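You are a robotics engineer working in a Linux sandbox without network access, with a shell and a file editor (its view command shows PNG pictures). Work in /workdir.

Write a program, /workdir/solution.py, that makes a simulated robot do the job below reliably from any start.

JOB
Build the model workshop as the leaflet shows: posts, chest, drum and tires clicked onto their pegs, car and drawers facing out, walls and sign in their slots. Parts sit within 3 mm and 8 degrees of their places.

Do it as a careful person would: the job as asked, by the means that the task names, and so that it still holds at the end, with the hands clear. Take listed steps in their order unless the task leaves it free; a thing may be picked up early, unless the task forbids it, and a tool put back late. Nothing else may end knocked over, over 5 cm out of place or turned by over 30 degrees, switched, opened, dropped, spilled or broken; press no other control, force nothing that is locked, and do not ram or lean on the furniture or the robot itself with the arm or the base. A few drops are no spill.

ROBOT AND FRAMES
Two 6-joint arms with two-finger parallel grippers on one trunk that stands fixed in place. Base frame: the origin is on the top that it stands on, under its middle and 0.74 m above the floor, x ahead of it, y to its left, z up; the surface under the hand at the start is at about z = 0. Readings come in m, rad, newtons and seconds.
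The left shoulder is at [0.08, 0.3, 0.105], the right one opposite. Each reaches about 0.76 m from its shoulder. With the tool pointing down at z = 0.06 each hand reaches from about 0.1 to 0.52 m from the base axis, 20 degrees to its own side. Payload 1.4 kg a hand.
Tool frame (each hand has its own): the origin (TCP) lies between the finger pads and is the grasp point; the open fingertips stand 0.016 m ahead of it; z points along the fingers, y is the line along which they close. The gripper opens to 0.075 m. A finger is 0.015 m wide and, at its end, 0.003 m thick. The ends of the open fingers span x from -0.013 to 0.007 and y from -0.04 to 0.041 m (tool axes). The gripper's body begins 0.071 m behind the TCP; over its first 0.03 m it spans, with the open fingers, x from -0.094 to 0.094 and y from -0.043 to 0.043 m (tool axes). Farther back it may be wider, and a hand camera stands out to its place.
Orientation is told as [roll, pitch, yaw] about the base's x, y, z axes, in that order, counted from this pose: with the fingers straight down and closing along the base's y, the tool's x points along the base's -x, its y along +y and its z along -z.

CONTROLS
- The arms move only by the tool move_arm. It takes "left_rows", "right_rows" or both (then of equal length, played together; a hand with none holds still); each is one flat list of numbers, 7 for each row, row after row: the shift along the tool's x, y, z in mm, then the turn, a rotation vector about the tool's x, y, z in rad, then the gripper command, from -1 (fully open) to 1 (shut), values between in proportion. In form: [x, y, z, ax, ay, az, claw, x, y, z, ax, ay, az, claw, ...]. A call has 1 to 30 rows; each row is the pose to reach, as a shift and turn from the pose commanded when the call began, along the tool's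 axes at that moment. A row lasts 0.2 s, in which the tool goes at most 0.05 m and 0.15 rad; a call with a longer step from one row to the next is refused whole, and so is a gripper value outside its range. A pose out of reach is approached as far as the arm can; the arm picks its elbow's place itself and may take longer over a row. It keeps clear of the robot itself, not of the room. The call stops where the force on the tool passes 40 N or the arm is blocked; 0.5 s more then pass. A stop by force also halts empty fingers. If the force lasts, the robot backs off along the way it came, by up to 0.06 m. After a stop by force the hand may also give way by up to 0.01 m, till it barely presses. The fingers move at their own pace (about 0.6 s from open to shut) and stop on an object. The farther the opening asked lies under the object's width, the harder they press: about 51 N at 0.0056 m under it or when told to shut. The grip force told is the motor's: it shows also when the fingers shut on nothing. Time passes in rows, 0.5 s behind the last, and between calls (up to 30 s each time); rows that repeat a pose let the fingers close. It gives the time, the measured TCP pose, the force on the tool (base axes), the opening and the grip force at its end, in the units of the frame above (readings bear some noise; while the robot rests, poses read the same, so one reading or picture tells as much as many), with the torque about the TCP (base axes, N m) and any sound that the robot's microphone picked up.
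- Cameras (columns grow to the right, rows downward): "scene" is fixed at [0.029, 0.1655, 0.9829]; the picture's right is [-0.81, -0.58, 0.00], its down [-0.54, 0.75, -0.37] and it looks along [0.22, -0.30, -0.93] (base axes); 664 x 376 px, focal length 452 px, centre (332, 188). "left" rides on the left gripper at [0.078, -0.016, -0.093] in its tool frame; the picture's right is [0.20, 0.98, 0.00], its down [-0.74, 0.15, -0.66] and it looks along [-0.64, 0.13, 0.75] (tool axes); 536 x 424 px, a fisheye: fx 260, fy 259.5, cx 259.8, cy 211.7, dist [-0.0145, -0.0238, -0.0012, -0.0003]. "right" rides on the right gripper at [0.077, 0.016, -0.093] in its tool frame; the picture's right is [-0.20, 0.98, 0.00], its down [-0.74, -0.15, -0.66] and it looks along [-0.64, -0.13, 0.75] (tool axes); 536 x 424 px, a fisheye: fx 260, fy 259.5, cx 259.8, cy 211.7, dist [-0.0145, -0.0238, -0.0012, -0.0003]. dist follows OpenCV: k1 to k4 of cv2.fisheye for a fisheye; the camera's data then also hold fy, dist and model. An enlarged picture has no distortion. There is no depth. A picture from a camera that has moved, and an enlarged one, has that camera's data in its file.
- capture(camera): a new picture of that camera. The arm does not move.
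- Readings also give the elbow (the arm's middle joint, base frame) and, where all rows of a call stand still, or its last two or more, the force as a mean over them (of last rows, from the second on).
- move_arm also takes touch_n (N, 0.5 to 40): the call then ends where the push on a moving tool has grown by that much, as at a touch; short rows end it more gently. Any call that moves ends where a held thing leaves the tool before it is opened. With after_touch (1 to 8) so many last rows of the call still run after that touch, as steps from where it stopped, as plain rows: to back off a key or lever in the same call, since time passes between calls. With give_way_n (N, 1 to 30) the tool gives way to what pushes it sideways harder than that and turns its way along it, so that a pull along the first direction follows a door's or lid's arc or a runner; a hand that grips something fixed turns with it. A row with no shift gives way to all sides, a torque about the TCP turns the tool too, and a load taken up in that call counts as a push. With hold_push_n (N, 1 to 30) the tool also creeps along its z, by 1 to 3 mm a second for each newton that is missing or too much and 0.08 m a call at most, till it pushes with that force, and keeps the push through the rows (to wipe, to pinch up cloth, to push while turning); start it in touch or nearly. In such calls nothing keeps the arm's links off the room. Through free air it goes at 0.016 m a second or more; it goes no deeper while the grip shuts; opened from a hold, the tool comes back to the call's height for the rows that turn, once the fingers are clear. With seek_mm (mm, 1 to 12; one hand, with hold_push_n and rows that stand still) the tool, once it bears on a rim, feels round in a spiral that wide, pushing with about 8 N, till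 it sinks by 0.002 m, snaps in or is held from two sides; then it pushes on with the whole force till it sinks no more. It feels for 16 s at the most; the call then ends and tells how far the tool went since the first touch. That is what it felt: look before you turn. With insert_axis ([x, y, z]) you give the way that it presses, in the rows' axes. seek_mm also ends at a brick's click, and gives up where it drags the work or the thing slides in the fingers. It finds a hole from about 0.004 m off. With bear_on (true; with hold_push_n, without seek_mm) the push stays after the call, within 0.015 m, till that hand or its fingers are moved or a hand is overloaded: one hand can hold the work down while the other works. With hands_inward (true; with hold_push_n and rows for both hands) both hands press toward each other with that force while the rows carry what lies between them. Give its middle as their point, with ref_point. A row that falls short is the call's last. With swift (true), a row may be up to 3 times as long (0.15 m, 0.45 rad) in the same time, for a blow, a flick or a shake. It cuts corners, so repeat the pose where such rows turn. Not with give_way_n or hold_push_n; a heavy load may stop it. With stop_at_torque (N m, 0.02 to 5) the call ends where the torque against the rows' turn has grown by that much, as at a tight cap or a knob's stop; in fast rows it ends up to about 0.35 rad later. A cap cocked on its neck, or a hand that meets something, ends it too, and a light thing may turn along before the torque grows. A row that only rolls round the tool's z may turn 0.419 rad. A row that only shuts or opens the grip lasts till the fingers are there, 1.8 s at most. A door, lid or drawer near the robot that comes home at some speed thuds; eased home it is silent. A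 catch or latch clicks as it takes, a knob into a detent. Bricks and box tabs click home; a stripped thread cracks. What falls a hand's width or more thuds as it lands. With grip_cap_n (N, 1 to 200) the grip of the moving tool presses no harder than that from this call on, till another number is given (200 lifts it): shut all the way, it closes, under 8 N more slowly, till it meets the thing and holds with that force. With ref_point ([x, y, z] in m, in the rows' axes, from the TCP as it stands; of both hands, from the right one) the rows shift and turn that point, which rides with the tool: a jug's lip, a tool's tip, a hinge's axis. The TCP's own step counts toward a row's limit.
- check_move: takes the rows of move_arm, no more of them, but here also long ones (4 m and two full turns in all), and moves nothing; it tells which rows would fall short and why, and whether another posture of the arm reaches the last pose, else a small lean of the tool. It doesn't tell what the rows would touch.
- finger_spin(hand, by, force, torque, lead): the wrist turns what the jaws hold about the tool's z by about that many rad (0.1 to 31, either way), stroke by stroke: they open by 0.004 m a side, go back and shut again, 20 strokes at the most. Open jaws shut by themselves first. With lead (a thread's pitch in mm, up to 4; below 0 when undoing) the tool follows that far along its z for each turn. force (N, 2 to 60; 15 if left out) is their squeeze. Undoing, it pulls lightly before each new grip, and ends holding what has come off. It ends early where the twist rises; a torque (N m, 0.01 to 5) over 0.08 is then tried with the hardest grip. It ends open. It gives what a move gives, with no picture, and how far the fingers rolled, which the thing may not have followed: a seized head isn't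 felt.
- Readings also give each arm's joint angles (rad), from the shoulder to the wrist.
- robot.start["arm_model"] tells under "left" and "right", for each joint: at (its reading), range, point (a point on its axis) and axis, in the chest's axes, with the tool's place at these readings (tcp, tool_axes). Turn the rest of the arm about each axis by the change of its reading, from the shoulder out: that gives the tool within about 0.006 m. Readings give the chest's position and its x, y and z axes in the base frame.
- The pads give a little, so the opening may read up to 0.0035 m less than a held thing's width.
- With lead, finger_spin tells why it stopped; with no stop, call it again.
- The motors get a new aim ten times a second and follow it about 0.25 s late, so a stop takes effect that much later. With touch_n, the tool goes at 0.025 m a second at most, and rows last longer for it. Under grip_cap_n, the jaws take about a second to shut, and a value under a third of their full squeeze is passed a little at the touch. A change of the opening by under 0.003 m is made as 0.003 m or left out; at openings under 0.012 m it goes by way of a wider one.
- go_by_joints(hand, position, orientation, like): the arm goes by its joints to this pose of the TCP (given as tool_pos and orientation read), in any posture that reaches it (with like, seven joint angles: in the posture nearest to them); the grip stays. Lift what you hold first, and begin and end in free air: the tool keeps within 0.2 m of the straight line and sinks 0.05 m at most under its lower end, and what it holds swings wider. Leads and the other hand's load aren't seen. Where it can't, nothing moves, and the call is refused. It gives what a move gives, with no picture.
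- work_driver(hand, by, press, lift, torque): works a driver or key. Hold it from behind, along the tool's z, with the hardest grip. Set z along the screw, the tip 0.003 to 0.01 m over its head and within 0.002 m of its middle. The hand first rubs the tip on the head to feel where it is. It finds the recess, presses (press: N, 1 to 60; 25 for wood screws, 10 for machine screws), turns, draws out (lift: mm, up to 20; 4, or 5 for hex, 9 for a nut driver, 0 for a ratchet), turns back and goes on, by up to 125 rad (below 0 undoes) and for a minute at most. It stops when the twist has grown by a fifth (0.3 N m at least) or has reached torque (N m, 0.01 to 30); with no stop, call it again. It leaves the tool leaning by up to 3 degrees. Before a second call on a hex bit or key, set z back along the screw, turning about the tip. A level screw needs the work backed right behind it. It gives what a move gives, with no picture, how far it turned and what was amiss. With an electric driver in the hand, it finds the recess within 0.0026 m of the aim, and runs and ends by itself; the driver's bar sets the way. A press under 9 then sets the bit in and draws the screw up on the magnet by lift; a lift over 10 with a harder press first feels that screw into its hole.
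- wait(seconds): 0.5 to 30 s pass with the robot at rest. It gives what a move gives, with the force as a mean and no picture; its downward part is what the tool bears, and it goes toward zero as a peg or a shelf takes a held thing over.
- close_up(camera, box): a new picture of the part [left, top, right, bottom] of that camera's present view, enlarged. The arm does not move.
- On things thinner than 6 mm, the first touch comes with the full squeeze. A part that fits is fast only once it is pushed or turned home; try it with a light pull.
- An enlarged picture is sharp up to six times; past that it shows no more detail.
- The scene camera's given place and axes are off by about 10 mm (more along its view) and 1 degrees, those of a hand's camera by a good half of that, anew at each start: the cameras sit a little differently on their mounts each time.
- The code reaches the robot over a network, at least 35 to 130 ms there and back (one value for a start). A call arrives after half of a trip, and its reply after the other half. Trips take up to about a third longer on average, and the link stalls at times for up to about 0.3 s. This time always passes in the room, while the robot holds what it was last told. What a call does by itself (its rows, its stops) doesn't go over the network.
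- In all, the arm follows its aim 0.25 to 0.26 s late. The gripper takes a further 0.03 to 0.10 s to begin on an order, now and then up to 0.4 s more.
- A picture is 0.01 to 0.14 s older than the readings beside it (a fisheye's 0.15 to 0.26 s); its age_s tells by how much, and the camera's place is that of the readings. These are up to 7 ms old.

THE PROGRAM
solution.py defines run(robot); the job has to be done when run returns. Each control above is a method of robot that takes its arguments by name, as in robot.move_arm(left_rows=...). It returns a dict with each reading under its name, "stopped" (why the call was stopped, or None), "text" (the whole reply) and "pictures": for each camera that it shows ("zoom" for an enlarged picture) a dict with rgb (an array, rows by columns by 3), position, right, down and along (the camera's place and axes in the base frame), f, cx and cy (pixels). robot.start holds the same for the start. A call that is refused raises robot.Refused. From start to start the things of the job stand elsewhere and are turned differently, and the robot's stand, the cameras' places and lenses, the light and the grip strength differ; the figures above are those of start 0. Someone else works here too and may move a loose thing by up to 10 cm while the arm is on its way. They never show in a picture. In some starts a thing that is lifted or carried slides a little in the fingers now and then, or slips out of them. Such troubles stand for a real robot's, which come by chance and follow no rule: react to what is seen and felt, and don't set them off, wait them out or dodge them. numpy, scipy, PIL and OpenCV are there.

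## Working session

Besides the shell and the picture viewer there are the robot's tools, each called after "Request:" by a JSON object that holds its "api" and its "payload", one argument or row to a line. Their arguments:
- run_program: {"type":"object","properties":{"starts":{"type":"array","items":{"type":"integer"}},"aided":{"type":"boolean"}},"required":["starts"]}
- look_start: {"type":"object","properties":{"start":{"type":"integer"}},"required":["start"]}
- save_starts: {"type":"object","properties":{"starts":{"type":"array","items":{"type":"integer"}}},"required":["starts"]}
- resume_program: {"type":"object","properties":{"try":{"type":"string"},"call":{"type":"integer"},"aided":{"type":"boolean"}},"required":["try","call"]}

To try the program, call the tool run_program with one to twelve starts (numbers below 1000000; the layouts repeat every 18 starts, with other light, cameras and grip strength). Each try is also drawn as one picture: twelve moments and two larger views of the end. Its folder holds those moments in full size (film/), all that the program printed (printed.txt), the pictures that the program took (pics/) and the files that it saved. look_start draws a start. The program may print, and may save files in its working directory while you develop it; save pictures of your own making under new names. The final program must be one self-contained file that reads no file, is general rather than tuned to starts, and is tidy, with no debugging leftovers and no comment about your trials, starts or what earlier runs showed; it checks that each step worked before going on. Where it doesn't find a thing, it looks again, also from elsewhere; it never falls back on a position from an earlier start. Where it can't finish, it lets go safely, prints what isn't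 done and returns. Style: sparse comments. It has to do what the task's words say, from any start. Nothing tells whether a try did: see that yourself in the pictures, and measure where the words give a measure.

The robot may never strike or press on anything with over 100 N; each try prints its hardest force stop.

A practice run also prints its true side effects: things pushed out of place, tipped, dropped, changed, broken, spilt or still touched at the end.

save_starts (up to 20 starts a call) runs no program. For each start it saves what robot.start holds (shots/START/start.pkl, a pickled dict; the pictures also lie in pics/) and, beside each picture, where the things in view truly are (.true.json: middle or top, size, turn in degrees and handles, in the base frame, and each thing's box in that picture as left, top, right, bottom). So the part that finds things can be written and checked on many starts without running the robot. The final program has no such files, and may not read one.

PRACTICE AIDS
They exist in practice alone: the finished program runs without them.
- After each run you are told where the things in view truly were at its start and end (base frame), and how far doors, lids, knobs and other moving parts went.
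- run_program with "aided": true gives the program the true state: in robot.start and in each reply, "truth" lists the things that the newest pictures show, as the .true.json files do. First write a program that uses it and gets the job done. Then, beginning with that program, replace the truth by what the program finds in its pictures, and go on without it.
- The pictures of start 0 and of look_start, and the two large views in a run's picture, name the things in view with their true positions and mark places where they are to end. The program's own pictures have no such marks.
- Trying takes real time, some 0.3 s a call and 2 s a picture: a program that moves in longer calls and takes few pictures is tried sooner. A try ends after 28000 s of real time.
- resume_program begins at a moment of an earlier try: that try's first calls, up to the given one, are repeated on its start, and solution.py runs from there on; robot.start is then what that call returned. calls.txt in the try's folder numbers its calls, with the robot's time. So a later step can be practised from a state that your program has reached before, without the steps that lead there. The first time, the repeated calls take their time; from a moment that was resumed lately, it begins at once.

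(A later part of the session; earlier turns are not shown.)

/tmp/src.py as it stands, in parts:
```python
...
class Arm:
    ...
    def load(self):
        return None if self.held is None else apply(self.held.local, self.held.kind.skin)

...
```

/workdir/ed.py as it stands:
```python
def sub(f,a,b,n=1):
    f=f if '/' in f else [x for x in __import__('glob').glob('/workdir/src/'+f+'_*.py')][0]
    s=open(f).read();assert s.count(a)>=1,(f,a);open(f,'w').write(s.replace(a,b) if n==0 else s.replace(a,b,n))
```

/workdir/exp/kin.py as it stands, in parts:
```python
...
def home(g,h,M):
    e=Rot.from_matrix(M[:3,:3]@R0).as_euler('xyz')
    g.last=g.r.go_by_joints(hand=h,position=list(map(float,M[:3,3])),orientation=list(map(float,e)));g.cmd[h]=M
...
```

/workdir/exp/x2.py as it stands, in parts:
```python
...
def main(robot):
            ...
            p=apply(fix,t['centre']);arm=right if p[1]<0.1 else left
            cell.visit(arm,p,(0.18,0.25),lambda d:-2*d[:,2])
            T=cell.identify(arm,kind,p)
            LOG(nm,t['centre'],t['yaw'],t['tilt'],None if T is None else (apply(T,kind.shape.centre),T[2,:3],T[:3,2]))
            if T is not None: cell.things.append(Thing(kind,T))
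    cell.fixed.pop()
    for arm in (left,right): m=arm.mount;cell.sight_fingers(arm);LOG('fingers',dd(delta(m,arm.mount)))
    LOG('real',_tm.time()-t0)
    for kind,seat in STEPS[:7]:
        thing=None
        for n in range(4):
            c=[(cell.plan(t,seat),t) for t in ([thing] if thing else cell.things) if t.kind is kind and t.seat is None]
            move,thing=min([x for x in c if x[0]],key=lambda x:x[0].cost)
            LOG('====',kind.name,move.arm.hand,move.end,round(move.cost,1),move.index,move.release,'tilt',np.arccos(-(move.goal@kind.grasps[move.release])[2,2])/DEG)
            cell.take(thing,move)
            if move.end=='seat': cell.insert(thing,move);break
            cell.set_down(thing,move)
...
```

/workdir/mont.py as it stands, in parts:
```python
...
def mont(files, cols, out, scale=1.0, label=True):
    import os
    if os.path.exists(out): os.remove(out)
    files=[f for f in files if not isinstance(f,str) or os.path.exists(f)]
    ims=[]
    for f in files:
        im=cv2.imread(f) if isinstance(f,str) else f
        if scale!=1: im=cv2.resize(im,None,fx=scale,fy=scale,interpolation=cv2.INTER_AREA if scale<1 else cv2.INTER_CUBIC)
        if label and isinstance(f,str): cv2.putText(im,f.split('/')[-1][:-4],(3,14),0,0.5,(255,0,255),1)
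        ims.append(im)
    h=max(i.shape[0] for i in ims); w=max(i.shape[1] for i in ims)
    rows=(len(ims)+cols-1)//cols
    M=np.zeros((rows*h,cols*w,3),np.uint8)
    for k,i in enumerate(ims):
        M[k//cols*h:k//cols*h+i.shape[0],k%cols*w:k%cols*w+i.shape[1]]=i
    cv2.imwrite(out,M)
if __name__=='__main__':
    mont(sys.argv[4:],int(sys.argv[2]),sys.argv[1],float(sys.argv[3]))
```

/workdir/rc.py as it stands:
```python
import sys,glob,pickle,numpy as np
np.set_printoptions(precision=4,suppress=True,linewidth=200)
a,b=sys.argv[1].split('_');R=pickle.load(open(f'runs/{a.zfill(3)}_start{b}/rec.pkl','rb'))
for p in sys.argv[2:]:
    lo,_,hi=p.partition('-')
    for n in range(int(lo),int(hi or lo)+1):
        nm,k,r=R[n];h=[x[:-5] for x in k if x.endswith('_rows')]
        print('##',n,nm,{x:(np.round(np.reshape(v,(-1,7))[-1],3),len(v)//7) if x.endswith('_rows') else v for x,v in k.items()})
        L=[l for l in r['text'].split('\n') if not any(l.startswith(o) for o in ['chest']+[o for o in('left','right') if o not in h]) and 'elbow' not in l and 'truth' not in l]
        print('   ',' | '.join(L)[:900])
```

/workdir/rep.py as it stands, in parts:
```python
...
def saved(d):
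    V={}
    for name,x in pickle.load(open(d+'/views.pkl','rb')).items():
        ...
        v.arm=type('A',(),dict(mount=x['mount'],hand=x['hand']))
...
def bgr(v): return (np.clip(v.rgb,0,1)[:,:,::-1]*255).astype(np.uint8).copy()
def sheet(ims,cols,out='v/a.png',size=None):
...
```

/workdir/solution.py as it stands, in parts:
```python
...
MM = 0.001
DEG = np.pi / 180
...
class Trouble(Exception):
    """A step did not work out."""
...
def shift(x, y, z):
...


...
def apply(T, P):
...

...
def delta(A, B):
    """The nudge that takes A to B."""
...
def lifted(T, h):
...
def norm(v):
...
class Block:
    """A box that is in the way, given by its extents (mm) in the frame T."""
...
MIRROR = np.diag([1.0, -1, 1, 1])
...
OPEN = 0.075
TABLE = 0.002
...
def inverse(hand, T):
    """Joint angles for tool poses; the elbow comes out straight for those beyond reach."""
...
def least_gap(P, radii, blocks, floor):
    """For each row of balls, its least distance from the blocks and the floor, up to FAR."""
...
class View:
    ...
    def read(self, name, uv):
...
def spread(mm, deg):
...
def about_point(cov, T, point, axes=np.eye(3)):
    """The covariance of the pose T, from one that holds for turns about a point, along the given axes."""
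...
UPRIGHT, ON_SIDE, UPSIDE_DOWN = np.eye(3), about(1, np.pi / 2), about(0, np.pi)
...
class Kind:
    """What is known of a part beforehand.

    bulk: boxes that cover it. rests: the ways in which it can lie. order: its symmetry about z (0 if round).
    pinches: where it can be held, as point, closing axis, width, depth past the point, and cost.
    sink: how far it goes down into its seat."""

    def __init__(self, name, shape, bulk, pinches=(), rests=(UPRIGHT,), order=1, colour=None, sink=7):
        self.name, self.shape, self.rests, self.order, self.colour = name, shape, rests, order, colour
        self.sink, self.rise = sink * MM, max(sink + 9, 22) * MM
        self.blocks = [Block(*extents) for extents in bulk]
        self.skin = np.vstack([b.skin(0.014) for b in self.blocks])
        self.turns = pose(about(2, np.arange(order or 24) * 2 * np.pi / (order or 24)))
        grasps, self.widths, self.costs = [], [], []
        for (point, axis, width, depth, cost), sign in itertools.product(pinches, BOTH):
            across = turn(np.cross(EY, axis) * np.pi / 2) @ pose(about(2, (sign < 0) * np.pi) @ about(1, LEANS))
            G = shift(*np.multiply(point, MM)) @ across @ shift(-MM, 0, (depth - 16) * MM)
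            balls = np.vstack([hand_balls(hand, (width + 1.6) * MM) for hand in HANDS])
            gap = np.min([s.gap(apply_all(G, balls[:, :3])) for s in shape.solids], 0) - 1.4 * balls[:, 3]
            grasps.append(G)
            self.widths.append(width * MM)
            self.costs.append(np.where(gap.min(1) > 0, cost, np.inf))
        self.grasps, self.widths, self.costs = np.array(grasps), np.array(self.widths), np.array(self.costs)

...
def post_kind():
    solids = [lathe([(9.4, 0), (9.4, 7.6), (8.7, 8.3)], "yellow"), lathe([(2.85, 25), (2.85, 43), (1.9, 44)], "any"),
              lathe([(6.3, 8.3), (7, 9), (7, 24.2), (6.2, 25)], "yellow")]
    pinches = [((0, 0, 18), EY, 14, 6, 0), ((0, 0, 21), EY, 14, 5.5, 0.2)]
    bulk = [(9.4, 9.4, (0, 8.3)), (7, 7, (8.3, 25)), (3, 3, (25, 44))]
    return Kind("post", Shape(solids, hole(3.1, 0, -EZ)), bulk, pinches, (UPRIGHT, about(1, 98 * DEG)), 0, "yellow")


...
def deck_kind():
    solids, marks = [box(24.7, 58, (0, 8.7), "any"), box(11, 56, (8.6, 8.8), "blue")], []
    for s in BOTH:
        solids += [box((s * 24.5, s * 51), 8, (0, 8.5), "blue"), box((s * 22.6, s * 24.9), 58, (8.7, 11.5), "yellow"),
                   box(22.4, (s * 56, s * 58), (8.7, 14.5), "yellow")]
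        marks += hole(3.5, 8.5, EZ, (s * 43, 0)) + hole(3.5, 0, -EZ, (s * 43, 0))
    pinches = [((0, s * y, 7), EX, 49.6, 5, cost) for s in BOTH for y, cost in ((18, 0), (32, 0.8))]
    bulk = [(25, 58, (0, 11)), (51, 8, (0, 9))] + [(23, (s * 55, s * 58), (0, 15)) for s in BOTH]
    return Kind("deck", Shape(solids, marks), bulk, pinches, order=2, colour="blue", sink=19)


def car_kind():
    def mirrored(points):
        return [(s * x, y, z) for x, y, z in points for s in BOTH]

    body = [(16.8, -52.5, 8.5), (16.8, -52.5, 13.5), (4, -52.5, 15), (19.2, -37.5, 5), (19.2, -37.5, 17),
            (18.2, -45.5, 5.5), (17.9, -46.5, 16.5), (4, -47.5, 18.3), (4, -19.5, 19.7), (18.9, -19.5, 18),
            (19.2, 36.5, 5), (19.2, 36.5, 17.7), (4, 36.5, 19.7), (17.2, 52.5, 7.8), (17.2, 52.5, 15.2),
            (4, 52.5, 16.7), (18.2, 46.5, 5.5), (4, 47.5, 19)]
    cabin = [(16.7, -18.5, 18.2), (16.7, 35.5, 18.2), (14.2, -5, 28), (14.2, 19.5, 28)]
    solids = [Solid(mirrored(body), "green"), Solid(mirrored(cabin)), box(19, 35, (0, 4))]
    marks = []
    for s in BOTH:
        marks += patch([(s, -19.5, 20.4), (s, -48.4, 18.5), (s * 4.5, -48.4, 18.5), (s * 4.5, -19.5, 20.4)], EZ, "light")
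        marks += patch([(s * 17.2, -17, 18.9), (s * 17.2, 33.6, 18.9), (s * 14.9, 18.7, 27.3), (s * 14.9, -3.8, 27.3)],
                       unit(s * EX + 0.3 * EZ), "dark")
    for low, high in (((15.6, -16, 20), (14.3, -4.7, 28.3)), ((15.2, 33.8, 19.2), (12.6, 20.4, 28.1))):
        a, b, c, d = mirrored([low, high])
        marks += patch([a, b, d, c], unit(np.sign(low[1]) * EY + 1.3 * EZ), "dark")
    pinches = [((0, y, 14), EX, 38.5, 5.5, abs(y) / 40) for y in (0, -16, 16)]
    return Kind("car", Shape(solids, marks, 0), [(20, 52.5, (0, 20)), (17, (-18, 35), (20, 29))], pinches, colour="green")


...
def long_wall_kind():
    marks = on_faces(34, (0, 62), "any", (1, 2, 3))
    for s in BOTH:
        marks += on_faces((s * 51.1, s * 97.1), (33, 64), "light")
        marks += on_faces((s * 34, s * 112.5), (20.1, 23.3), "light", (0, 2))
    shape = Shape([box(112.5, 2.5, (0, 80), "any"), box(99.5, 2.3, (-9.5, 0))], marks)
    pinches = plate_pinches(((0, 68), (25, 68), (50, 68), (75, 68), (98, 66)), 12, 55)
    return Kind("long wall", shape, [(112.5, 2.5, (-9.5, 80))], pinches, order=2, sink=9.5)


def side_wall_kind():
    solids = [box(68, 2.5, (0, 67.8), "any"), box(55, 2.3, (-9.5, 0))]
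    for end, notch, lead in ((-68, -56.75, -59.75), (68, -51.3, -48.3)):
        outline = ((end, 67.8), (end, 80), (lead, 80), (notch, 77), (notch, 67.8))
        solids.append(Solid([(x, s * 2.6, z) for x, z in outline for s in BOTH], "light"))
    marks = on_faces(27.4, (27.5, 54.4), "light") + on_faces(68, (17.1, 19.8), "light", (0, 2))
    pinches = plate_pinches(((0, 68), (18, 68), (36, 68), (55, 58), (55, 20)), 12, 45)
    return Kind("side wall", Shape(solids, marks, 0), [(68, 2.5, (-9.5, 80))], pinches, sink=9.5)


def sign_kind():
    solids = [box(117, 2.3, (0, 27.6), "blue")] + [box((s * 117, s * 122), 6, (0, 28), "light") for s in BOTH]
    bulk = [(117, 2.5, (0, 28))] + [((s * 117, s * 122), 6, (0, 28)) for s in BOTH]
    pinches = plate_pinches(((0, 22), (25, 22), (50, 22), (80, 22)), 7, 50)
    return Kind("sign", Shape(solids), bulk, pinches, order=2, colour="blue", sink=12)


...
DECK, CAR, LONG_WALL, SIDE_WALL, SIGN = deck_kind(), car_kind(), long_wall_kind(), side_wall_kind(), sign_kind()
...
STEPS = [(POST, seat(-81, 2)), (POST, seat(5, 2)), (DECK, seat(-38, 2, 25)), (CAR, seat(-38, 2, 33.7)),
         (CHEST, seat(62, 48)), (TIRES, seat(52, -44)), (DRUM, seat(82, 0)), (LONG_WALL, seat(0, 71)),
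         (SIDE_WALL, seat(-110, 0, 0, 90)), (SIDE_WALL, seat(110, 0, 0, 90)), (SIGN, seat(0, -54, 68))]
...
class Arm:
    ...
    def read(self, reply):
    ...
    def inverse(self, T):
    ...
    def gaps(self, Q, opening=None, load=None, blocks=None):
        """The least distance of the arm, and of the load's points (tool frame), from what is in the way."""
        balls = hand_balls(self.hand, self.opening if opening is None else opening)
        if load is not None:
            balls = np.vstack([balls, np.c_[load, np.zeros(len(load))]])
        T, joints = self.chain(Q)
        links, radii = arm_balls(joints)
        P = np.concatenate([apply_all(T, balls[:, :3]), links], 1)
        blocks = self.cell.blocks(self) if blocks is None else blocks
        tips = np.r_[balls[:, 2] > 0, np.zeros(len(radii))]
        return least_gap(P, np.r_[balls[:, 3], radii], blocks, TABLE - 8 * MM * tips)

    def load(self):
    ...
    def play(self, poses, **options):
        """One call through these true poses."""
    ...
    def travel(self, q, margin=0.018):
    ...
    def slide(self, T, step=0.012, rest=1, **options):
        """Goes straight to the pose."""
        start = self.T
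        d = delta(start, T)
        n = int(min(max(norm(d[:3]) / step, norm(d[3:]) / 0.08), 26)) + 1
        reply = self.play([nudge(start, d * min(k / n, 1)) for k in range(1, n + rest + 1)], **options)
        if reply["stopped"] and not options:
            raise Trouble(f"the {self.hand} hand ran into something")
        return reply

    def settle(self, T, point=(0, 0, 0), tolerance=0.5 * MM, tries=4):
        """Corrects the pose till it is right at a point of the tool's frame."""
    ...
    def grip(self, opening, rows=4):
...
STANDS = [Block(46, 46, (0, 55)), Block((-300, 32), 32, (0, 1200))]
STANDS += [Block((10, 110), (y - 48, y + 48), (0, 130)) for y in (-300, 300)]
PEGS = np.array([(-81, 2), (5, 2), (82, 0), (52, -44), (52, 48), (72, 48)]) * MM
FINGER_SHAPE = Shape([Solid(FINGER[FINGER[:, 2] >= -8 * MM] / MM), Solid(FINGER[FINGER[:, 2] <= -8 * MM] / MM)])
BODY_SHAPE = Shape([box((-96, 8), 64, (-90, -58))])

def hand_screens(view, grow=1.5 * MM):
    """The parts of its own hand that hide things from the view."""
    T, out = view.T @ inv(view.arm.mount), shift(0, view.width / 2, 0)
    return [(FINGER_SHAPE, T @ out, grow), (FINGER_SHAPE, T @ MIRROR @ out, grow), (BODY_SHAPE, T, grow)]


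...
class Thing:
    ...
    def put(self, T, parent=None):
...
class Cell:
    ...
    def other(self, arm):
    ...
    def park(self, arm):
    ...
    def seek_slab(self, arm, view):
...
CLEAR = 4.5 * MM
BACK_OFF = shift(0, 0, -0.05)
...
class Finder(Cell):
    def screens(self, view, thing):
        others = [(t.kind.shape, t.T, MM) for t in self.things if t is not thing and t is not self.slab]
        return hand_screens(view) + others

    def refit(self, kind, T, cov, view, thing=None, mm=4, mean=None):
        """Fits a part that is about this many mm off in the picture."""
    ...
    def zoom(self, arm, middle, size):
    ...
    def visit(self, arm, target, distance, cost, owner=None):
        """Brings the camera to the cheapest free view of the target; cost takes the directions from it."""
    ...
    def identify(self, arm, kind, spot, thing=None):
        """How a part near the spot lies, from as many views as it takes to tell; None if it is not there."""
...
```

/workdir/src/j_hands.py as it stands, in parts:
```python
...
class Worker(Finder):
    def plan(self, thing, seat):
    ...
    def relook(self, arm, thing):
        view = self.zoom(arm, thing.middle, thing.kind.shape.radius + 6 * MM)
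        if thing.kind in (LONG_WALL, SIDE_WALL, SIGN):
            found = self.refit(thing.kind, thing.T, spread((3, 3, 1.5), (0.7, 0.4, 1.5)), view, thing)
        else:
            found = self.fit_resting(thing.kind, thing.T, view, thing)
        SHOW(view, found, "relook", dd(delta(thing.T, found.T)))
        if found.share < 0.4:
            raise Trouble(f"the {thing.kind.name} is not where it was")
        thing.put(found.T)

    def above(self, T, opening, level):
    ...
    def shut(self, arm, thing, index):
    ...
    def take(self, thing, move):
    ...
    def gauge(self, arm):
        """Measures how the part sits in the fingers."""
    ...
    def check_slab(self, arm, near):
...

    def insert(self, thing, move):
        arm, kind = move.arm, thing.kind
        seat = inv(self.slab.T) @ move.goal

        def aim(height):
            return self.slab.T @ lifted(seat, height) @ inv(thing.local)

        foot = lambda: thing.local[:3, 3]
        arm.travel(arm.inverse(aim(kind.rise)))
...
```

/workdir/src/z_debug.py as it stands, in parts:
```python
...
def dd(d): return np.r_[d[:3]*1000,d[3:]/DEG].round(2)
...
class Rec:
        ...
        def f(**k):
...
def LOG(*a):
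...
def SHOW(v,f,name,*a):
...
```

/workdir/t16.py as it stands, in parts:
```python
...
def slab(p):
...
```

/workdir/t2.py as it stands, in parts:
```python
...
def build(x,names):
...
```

```bash
cd /workdir && export OMP_NUM_THREADS=1 OPENBLAS_NUM_THREADS=1 && python3 - <<'E'
import pickle,glob,re,collections
C=collections.Counter()
for d in glob.glob('runs/01[01]_*'):
    for nm,k,r in pickle.load(open(d+'/rec.pkl','rb')):
        t=r['text'].split('\n')[0] if 'text' in r else ''
        C[re.sub(r'[\d.]+','#',t)[:330]]+=1
for t,n in C.most_common(): print(n,t)
E
cat runs/011_start9/log.txt | tail -32 | cut -c1-260
```

```text
[37 79s] misfit 37 []
[53 108s] deck [0.307, -0.166, 0.009] -91.0 0 (array([ 0.307, -0.166,  0.009]), array([-0.008,  0.008,  1.   ]), array([0.009, 0.008, 1.   ]))
[55 110s] coupe [0.327, -0.302, 0.015] 111.0 1 (array([ 0.326, -0.302,  0.016]), array([-0.005, -0.027,  1.   ]), array([ 0.004, -0.027,  1.   ]))
[58 117s] post [0.169, 0.155, 0.007] 32.0 98 (array([0.166, 0.157, 0.005]), array([-0.988, -0.024, -0.153]), array([ 0.83 ,  0.537, -0.153]))
[61 125s] post [0.416, -0.25, 0.009] 31.0 95 (array([ 0.416, -0.253,  0.008]), array([-0.988,  0.075, -0.133]), array([-0.315,  0.94 , -0.133]))
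[65 133s] chest [0.393, -0.159, 0.016] -93.0 0 (array([ 0.394, -0.157,  0.022]), array([-0.999,  0.043,  0.011]), array([-0.051, -0.999,  0.011]))
[69 141s] drum [0.434, -0.085, 0.01] -93.0 90 (array([ 0.435, -0.087,  0.012]), array([-1.   ,  0.015, -0.016]), array([ 0.06 ,  0.998, -0.016]))
[72 151s] fingers [ 0.26 -1.13  1.59  0.03 -0.   -0.37]
[75 161s] fingers [ 0.12  0.06  1.03 -0.01  0.01  0.05]
[75 161s] real 140.2893991470337
[75 161s] ==== post right spot 4.5 (0, 39) (0, 38) tilt 48.00000000000001
[78 174s] relook share 0.72 n 191 [-0.25 -0.23  0.78  4.61  0.65 -1.71]
[85 183s] shut 12.2 [ 1.42  0.29  0.92 -0.06  0.01  0.02]
[89 195s] gauge share 0.62 n 93 [-1.87  0.27  1.7  -0.23 -0.27  0.05]
[96 203s] ==== post left seat 0.0 (0, 30) (0, 30) tilt 0.2079629396447136
[100 216s] relook share 0.33 n 105 [-1.54 -0.05  2.91  1.56 -2.68 -1.55]
[100 216s] Traceback (most recent call last):
  File "solution.py", line 1696, in run
    try: main(robot)
         ~~~~^^^^^^^
  File "solution.py", line 1729, in main
    cell.take(thing,move)
    ~~~~~~~~~^^^^^^^^^^^^
  File "solution.py", line 1565, in take
    self.relook(arm, thing)
    ~~~~~~~~~~~^^^^^^^^^^^^
  File "solution.py", line 1538, in relook
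    raise Trouble(f"the {thing.kind.name} is not where it was")
<run_path>.Trouble: the post is not where it was
Traceback (most recent call last):
  File "<stdin>", line 4, in <module>
FileNotFoundError: [Errno 2] No such file or directory: 'runs/010_start13/rec.pkl'
```

```bash
cd /workdir && export OMP_NUM_THREADS=1 OPENBLAS_NUM_THREADS=1 && python3 - <<'E'
import pickle,glob,re,collections
C=collections.Counter()
for d in glob.glob('runs/011_*'):
    for nm,k,r in pickle.load(open(d+'/rec.pkl','rb')):
        t=' | '.join(l for l in r.get('text','').split('\n') if not re.match('(left|right|chest|clock)',l))
        C[re.sub(r'[\d.]+','#',t)[:400]]+=1
for t,n in C.most_common(): print(n,t)
E
python3 rc.py 11_3 152-158 | cut -c1-700
```

```text
253 
99 # times; it has an f, cx and cy of its own
21 taken
1 the left tool went since the first touch: [#, -#, -#]
## 152 move_arm {'left_rows': (array([ 161.944, -331.968, -118.468,   -0.514,   -0.207,   -2.658,    0.387]), 26)}
    clock: 311.3 | left_tool_pos: [0.2188, 0.3875, 0.2138] | left_orientation: [0.009, -0.447, 0.498] | left_contact_force: [0.8, 0.3, 1.5] | left_torque: [0.04, 0.03, -0.01] | left_width: 0.0235 | left_gripper_force: 0.2 | left_joint angles: [-0.496, -0.506, 0.0, 1.85, 1.351, 1.581, 0.002] | left joints allow a turn about the tool's z of: [2.269, -2.269]
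## 153 move_arm {'right_rows': (array([140.214,  80.358, 101.988,  -0.163,   0.698,  -0.896,  -0.147]), 13)}
    clock: 314.5 | right_tool_pos: [0.1856, -0.2761, 0.0629] | right_orientation: [0.087, 0.267, 0.4] | right_contact_force: [-0.3, -0.1, 1.2] | right_torque: [-0.03, 0.0, -0.03] | right_width: 0.0426 | right_gripper_force: 0.1 | right_joint angles: [0.206, -0.082, 0.0, 2.241, 1.262, 1.536, -0.187] | right joints allow a turn about the tool's z of: [2.443, -1.92]
## 154 close_up {'camera': 'right', 'box': [225, 129, 315, 219]}
    5.65 times; it has an f, cx and cy of its own
## 155 move_arm {'right_rows': (array([ 1.214, -2.134,  5.511,  0.129, -0.005, -0.004,  0.387]), 4)}
    clock: 316.2 | right_tool_pos: [0.1838, -0.2784, 0.0569] | right_orientation: [-0.028, 0.257, 0.419] | right_contact_force: [-0.1, -1.5, 0.5] | right_mean force: [0.84, 0.09, 0.35] | right_torque: [0.02, 0.04, 0.01] | right_width: 0.0235 | right_gripper_force: 0.0 | right_joint angles: [0.295, -0.112, 0.0, 2.283, 1.22, 1.63, -0.12] | right joints allow a turn about the tool's z of: [2.269, -2.094]
## 156 move_arm {'right_rows': (array([-8.524,  0.842, 32.541,  0.009,  0.005,  0.015,  0.387]), 6)}
    clock: 317.3 | right_tool_pos: [0.1831, -0.2781, 0.0495] | right_orientation: [-0.036, 0.26, 0.412] | right_contact_force: [-1.0, -0.9, -0.8] | right_torque: [0.02, 0.0, -0.01] | right_width: 0.0235 | right_gripper_force: 0.1 | right_joint angles: [0.3, -0.099, 0.0, 2.307, 1.189, 1.635, -0.108] | right hand out of reach, approached as far as the arm can: row 2 (row 2: the arm would meet the robot's body; short by 0.006 m and 0.0 rad) | right joints allow a turn about the tool's z of: [2.269, -2.094]
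## 157 move_arm {'right_rows': (array([-7.744,  0.363, 27.183,  0.003,  0.002,  0.008,  0.387]), 4)}
    clock: 318.1 | right_tool_pos: [0.1831, -0.278, 0.0495] | right_orientation: [-0.036, 0.26, 0.41] | right_contact_force: [-1.4, -1.3, 0.5] | right_torque: [0.01, 0.02, 0.02] | right_width: 0.0235 | right_gripper_force: 0.0 | right_joint angles: [0.3, -0.099, 0.0, 2.307, 1.189, 1.635, -0.108] | right hand out of reach, approached as far as the arm can: row 1 (row 1: the arm would meet the robot's body; short by 0.009 m and 0.0 rad) | right joints allow a turn about the tool's z of: [2.269, -2.094]
## 158 move_arm {'right_rows': (array([-7.707,  0.273, 27.196,  0.003,  0.002,  0.006,  0.387]), 4)}
    clock: 319.0 | right_tool_pos: [0.1831, -0.278, 0.0495] | right_orientation: [-0.036, 0.26, 0.41] | right_contact_force: [-1.2, -0.8, 0.4] | right_torque: [0.02, 0.02, 0.05] | right_width: 0.0235 | right_gripper_force: 0.0 | right_joint angles: [0.3, -0.099, 0.0, 2.307, 1.189, 1.635, -0.108] | right hand out of reach, approached as far as the arm can: row 1 (row 1: the arm would meet the robot's body; short by 0.009 m and 0.0 rad) | right joints allow a turn about the tool's z of: [2.269, -2.094]
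```

```bash
cd /workdir && export OMP_NUM_THREADS=1 OPENBLAS_NUM_THREADS=1 && cat > t27.py <<'E'
from rep import *
ims=[]
for st in (0,9):
    V=saved(f'runs/011_start{st}')
    ims+=[bgr(v) for v in V.values()]
sheet(ims,4,'v/a.png',480)
E
python3 t27.py
```

```text
(no output)
```

View /workdir/v/a.png

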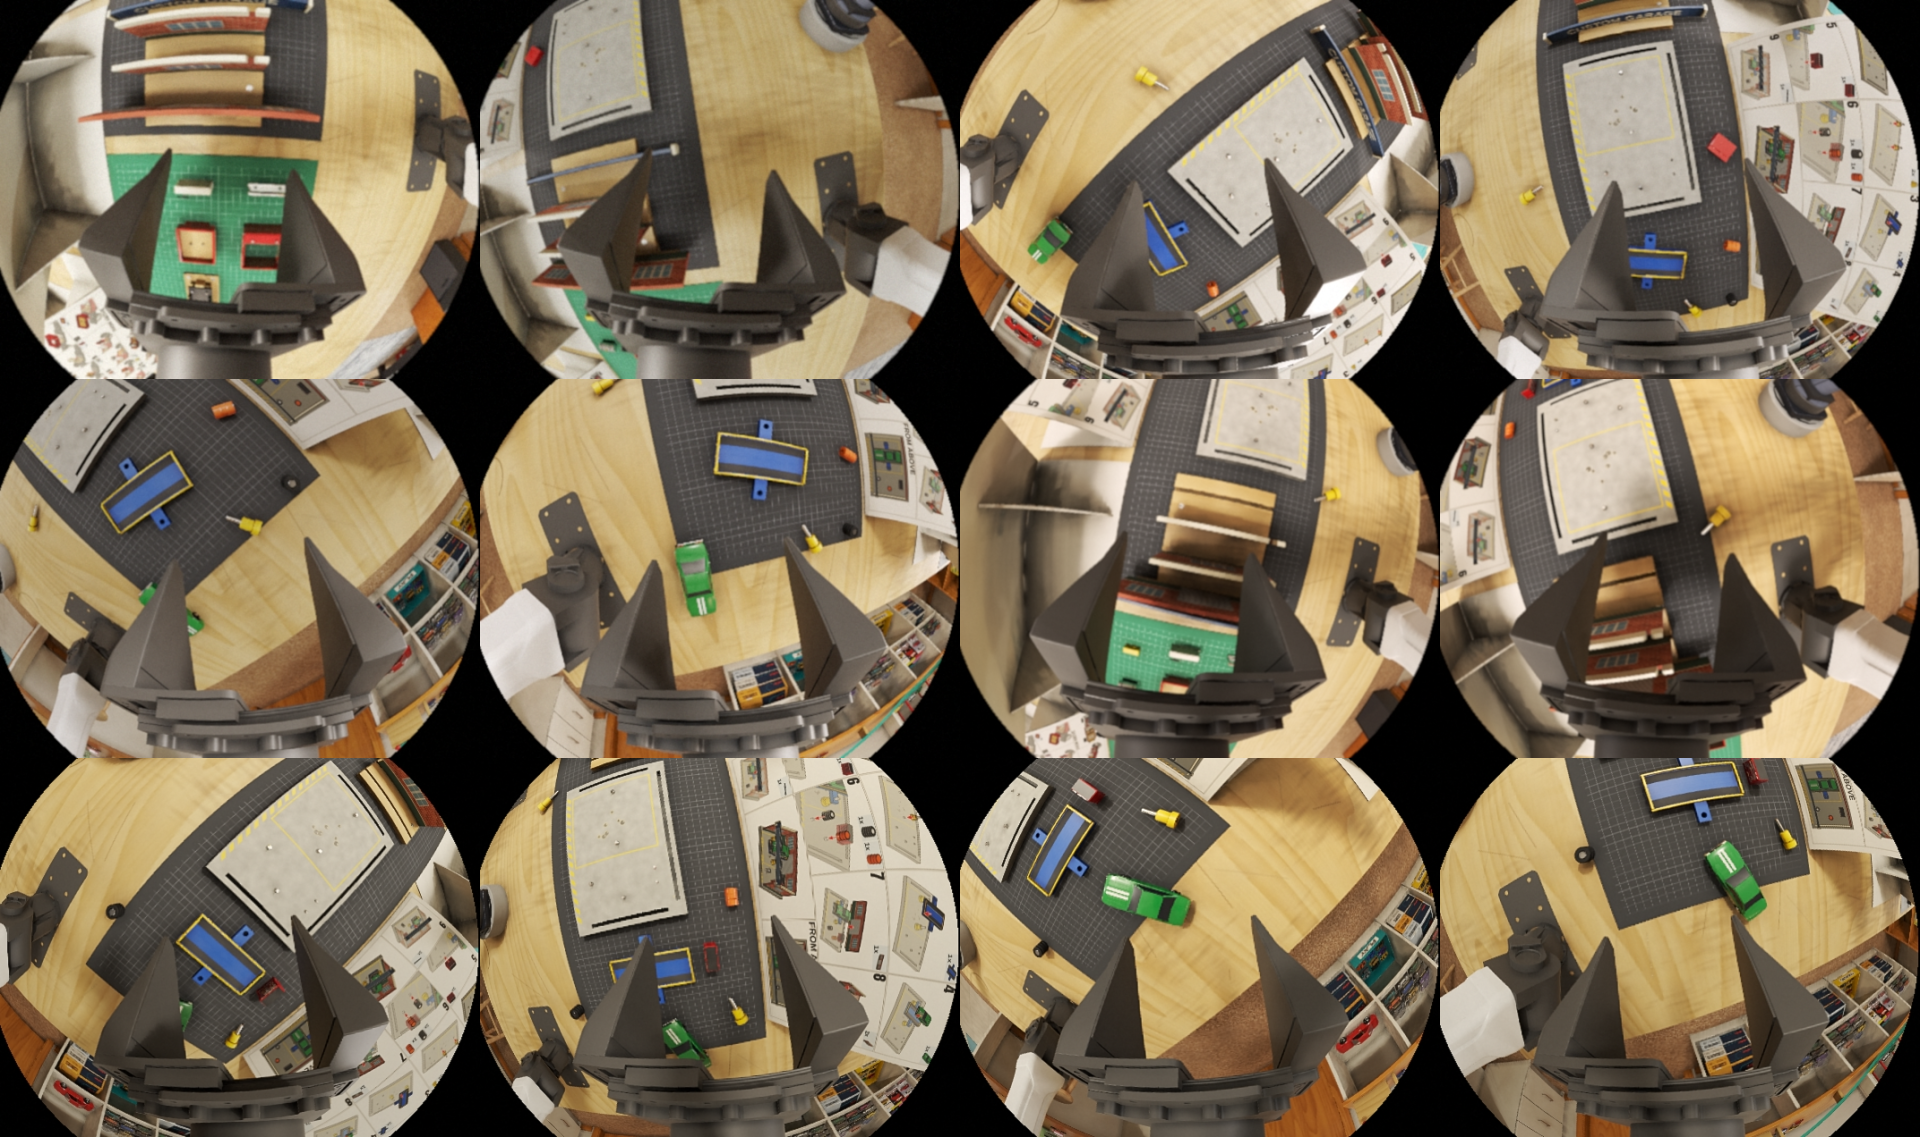

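```bash
cd /workdir && export OMP_NUM_THREADS=1 OPENBLAS_NUM_THREADS=1 && python3 - <<'E'
from ed import sub
sub('e','''        return least_gap(P, np.r_[balls[:, 3], radii], blocks, TABLE - 8 * MM * tips)
''','''        upper_arm = joints[:, :1] + (joints[:, 1:2] - joints[:, :1]) * np.linspace(0.1, 0.5, 5)[:, None]
        own = norm(upper_arm - (T @ self.mount)[:, None, :3, 3] + 0.015 * (T @ self.mount)[:, None, :3, 2]).min(1) - 0.062
        return np.minimum(least_gap(P, np.r_[balls[:, 3], radii], blocks, TABLE - 8 * MM * tips), own)
''')
sub('e','''        if reply["stopped"] and not options:
            raise Trouble(f"the {self.hand} hand ran into something")
''','''        if reply["stopped"] and not options:
            raise Trouble(f"the {self.hand} hand ran into something")
        if "out of reach" in reply["text"] and norm(self.T[:3, 3] - T[:3, 3]) > 3 * MM:
            raise Trouble(f"the {self.hand} hand fell short")
''')
sub('g','Block((10, 110), (y - 48, y + 48), (0, 130))','Block((10, 118), (y - 55, y + 55), (0, 135))')
sub('g','''def hand_screens(view, grow=1.5 * MM):
    """The parts of its own hand that hide things from the view."""
    T, out = view.T @ inv(view.arm.mount), shift(0, view.width / 2, 0)
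    return [(FINGER_SHAPE, T @ out, grow), (FINGER_SHAPE, T @ MIRROR @ out, grow), (BODY_SHAPE, T, grow)]
''','''def hand_shapes(T, width, grow):
    out = shift(0, width / 2, 0)
    return [(FINGER_SHAPE, T @ out, grow), (FINGER_SHAPE, T @ MIRROR @ out, grow), (BODY_SHAPE, T, grow)]


def hand_screens(view, grow=1.5 * MM):
    """The parts of its own hand that hide things from the view."""
    return hand_shapes(view.T @ inv(view.arm.mount), view.width, grow)
''')
sub('i','''        return hand_screens(view) + others
''','''        other = self.other(view.arm)
        return hand_screens(view) + hand_shapes(other.T, other.width, 3 * MM) + others
''')
sub('d','''    sink: how far it goes down into its seat."""

    def __init__(self, name, shape, bulk, pinches=(), rests=(UPRIGHT,), order=1, colour=None, sink=7):
        self.name, self.shape, self.rests, self.order, self.colour = name, shape, rests, order, colour
        self.sink, self.rise = sink * MM, max(sink + 9, 22) * MM
''','''    sink: how far it goes down into its seat. push: the force that takes it home."""

    def __init__(self, name, shape, bulk, pinches=(), rests=(UPRIGHT,), order=1, colour=None, sink=7, push=28):
        self.name, self.shape, self.rests, self.order, self.colour = name, shape, rests, order, colour
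        self.sink, self.rise, self.push = sink * MM, max(sink + 9, 22) * MM, push
''')
sub('d','colour="blue", sink=19)','colour="blue", sink=19, push=0)')
sub('d','pinches, colour="green")','pinches,\n                colour="green", push=0)')
sub('d','order=2, sink=9.5)','order=2, sink=9.5, push=10)')
sub('d','pinches, sink=9.5)','pinches, sink=9.5, push=10)')
sub('d','colour="blue", sink=12)','colour="blue", sink=12, push=6)')
sub('d','[(9.4, 0), (9.4, 7.6), (8.7, 8.3)]','[(9.1, 0), (9.1, 7.6), (8.5, 8.3)]')
s=open('src/j_hands.py').read()
i=s.index('    def insert(')
s=s[:i]+'''    def hand_over(self, thing, move):
        giver, taker, kind = move.arm, self.other(move.arm), thing.kind
        grasp = kind.grasps[move.release]
        self.park(taker)
        giver.travel(giver.inverse(move.goal @ inv(thing.local)))
        self.gauge(giver)
        taker.opening = 0.03
        taker.travel(taker.inverse(thing.T @ grasp @ BACK_OFF))
        for back, mm in ((0.025, 5), (0.005, 2)):
            view = taker.view(apply(thing.T, kind.shape.points))
            cov = about_point(spread(mm, mm / 4), thing.T, (thing.T @ grasp)[:3, 3])
            found = self.refit(kind, thing.T, cov, view, thing, mm)
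            SHOW(view, found, "meet", dd(delta(thing.T @ grasp, found.T @ grasp)))
            if found.share > 0.45:
                thing.put(found.T, giver)
            taker.slide(thing.T @ grasp @ shift(0, 0, -back), 0.008)
        taker.settle(thing.T @ grasp)
        self.shut(taker, thing, move.release)
        LOG("both", giver.force, taker.force)
        giver.held = None
        giver.grip(0.025)
        giver.slide(giver.T @ BACK_OFF)
        self.park(giver)

    def press(self, arm, force, rows=10, **options):
        T = arm.T
        reply = arm.play([arm.T] * rows, hold_push_n=force, insert_axis=[float(v) for v in -arm.T[2, :3]], **options)
        LOG("press", force, options, dd(delta(T, arm.T)), arm.force, [l for l in reply["text"].split("\\n") if "_" not in l and "joints" not in l])
        return reply

    def insert(self, thing, move):
        arm, kind = move.arm, thing.kind
        seat = inv(self.slab.T) @ move.goal

        def aim(height):
            return self.slab.T @ lifted(seat, height) @ inv(thing.local)

        def off():
            return delta(seat, inv(self.slab.T) @ thing.T)

        arm.travel(arm.inverse(aim(kind.rise)))
        for height in (kind.sink + 3 * MM, kind.sink + 2 * MM):
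            self.check_slab(arm, move.goal[:3, 3])
            self.gauge(arm)
            LOG("off", dd(off()))
            arm.slide(aim(height), 0.006)
            arm.settle(aim(height), thing.local[:3, 3], 0.3 * MM)
        LOG("gate", dd(off()))
        if kind.push:
            self.press(arm, 6)
            LOG("light", dd(off()))
            if off()[2] > 3.5 * MM:
                self.press(arm, kind.push, seek_mm=3)
                LOG("sought", dd(off()))
            self.press(arm, kind.push)
        else:
            arm.slide(aim(2 * MM), 0.003)
            arm.settle(aim(0.3 * MM))
        LOG("after", dd(off()), arm.force)
        self.gauge(arm)
        self.check_slab(arm, move.goal[:3, 3])
        LOG("seen", dd(off()))
        T = arm.T
        thing.put(self.slab.T @ seat, self.slab)
        thing.seat, arm.held = seat, None
        arm.grip(thing.kind.widths[arm.index[0]] + 2 * CLEAR)
        LOG("opened", dd(delta(T, arm.T)), arm.force)
        arm.slide(lifted(T, kind.rise + 0.01), 0.008)
        self.check_slab(arm, move.goal[:3, 3])
        view = self.zoom(arm, thing.middle, kind.shape.radius + 6 * MM)
        found = self.refit(kind, thing.T, spread(2, 3), view, thing)
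        SHOW(view, found, "seated", dd(delta(thing.T, found.T)))
'''
open('src/j_hands.py','w').write(s)
sub('j','''        if found.share < 0.4:
            raise Trouble(f"the {thing.kind.name} is not where it was")
        thing.put(found.T)
''','''        if found.share < 0.4:
            raise Trouble(f"the {thing.kind.name} is not where it was")
        thing.put(found.T)
''')
s=open('exp/x2.py').read()
i=s.index("    for kind,seat in STEPS[:7]:")
s=s[:i]+'''    import os
    walls=[t for t in cell.things if t.kind is SIDE_WALL]
    for kind,seat in STEPS:
        thing=None
        for n in range(6):
          try:
            c=[(cell.plan(t,seat),t) for t in ([thing] if thing else cell.things) if t.kind is kind and t.seat is None]
            if not any(x[0] for x in c): LOG('==== no plan',kind.name);break
            move,thing=min([x for x in c if x[0]],key=lambda x:x[0].cost)
            LOG('====',kind.name,move.arm.hand,move.end,round(move.cost,1),move.index,move.release,'tilt',np.arccos(-(move.goal@kind.grasps[move.release])[2,2])/DEG)
            if thing.parent is None: cell.take(thing,move)
            if move.end=='seat': cell.insert(thing,move);break
            (cell.set_down if move.end=='spot' else cell.hand_over)(thing,move)
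          except Trouble as e:
            LOG('TROUBLE',e)
            arm=move.arm
            try:
                for a in cell.arms:
                    if a.held and a.width<0.002: a.held.put(a.held.T);a.held=None;LOG('lost')
                if not arm.held: arm.grip(max(arm.width,0.03))
                arm.slide(lifted(arm.T,0.03))
                if 'slab' in str(e):
                    cell.visit(arm,cell.slab.T[:3,3],(0.25,0.33),lambda d:-d[:,2]);f=cell.seek_slab(arm,arm.view());LOG('slab',f.share)
                    if f.share>0.6: cell.slab.put(f.T)
                elif not arm.held and kind.colour:
                    arm.opening=OPEN;cell.visit(arm,thing.middle,(0.18,0.25),lambda d:-2*d[:,2])
                    t=min([t for t in robot.truth if dict(car='coupe',tires='stack').get(kind.name,kind.name) in t['name']],key=lambda t:norm(t['centre']-thing.middle))
                    LOG('truth',t['centre'],thing.middle)
                    T=cell.identify(arm,kind,apply(fix,t['centre']),thing)
                    if T is not None: thing.put(T)
            except (Trouble,ValueError) as e: LOG('TROUBLE2',e)
    for a in cell.arms: cell.park(a)
    LOG('real',_tm.time()-t0)
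'''
open('exp/x4.py','w').write(s)
E
cat > build.sh <<'E'
#!/bin/bash
# build.sh            -> final program;  build.sh dev [extra files] -> with the debugging layer
cd /workdir
if [ "$1" = dev ]; then shift; cat src/[a-y]_*.py src/z_debug.py "$@" > solution.py; else cat src/[a-y]_*.py | grep -v '^ *\(LOG\|SHOW\)(' > solution.py; fi
python3 -m py_compile solution.py && wc -l solution.py
E
./build.sh dev exp/x4.py; python3 - <<'E'
import json,glob
for st in range(18):
    t=json.load(open(glob.glob(f'/workdir/shots/{st}/pics/*scene*.true.json')[0]))['things']
    print(st,[(x['name'].split()[-1][:5],*[round(v*1000) for v in x['centre'][:2]],int(x['yaw'])) for x in t if any(k in x['name'] for k in('slab','brick','sign'))])
E
```

```text
1848 solution.py
0 [('slab', 355, -37, -95), ('wall', 400, 268, -6), ('wall', 396, 223, -6), ('wall', 391, 178, -6), ('sign', 387, 133, -6)]
1 [('slab', 191, 57, -179), ('wall', 339, 296, -4), ('wall', 335, 251, -4), ('wall', 332, 206, -4), ('sign', 328, 161, -4)]
2 [('slab', 232, 50, 157), ('wall', 314, 360, 7), ('wall', 320, 315, 7), ('wall', 325, 271, 7), ('sign', 331, 226, 7)]
3 [('slab', 383, -9, -94), ('wall', 376, 311, -5), ('wall', 372, 266, -5), ('wall', 367, 221, -5), ('sign', 363, 176, -5)]
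4 [('slab', 385, 16, -95), ('wall', 410, 317, -3), ('wall', 408, 272, -3), ('wall', 405, 227, -3), ('sign', 403, 183, -3)]
5 [('slab', 309, -7, -175), ('wall', 343, 279, 7), ('wall', 348, 234, 7), ('wall', 354, 189, 7), ('sign', 359, 144, 7)]
6 [('slab', 288, 73, -168), ('wall', 338, 402, 1), ('wall', 339, 357, 1), ('wall', 340, 312, 1), ('sign', 341, 267, 1)]
7 [('slab', 326, 55, 3), ('wall', 353, 374, 2), ('wall', 355, 329, 2), ('wall', 357, 284, 2), ('sign', 359, 239, 2)]
8 [('slab', 286, -5, 1), ('wall', 325, 271, 4), ('wall', 329, 226, 4), ('wall', 332, 181, 4), ('sign', 336, 137, 4)]
9 [('slab', 293, 24, -90), ('wall', 327, 334, -1), ('wall', 326, 289, -1), ('wall', 326, 244, -1), ('sign', 334, 369, -3)]
10 [('slab', 377, -55, -92), ('wall', 415, 251, -5), ('wall', 411, 206, -5), ('wall', 407, 161, -5), ('sign', 403, 116, -5)]
11 [('slab', 279, -40, -162), ('wall', 322, 258, 6), ('wall', 326, 213, 6), ('wall', 331, 169, 6), ('sign', 335, 124, 6)]
12 [('slab', 371, 51, -85), ('wall', 343, 357, 5), ('wall', 347, 312, 5), ('wall', 351, 267, 5), ('sign', 470, 121, -86)]
13 [('slab', 345, -34, -92), ('wall', 379, 266, 0), ('wall', 379, 221, 0), ('wall', 379, 176, 0), ('sign', 235, 97, 90)]
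14 [('slab', 294, -41, 176), ('wall', 383, 311, -3), ('wall', 381, 266, -3), ('wall', 379, 221, -3), ('sign', 377, 176, -3)]
15 [('slab', 344, 97, -89), ('wall', 346, 375, 0), ('wall', 346, 330, 0), ('wall', 346, 285, 0), ('sign', 346, 240, 0)]
16 [('slab', 237, 41, -3), ('wall', 397, 319, -3), ('wall', 395, 274, -3), ('wall', 393, 229, -3), ('sign', 391, 184, -3)]
17 [('slab', 297, 73, -179), ('wall', 334, 324, 4), ('wall', 337, 279, 4), ('wall', 341, 234, 4), ('sign', 344, 189, 4)]
```

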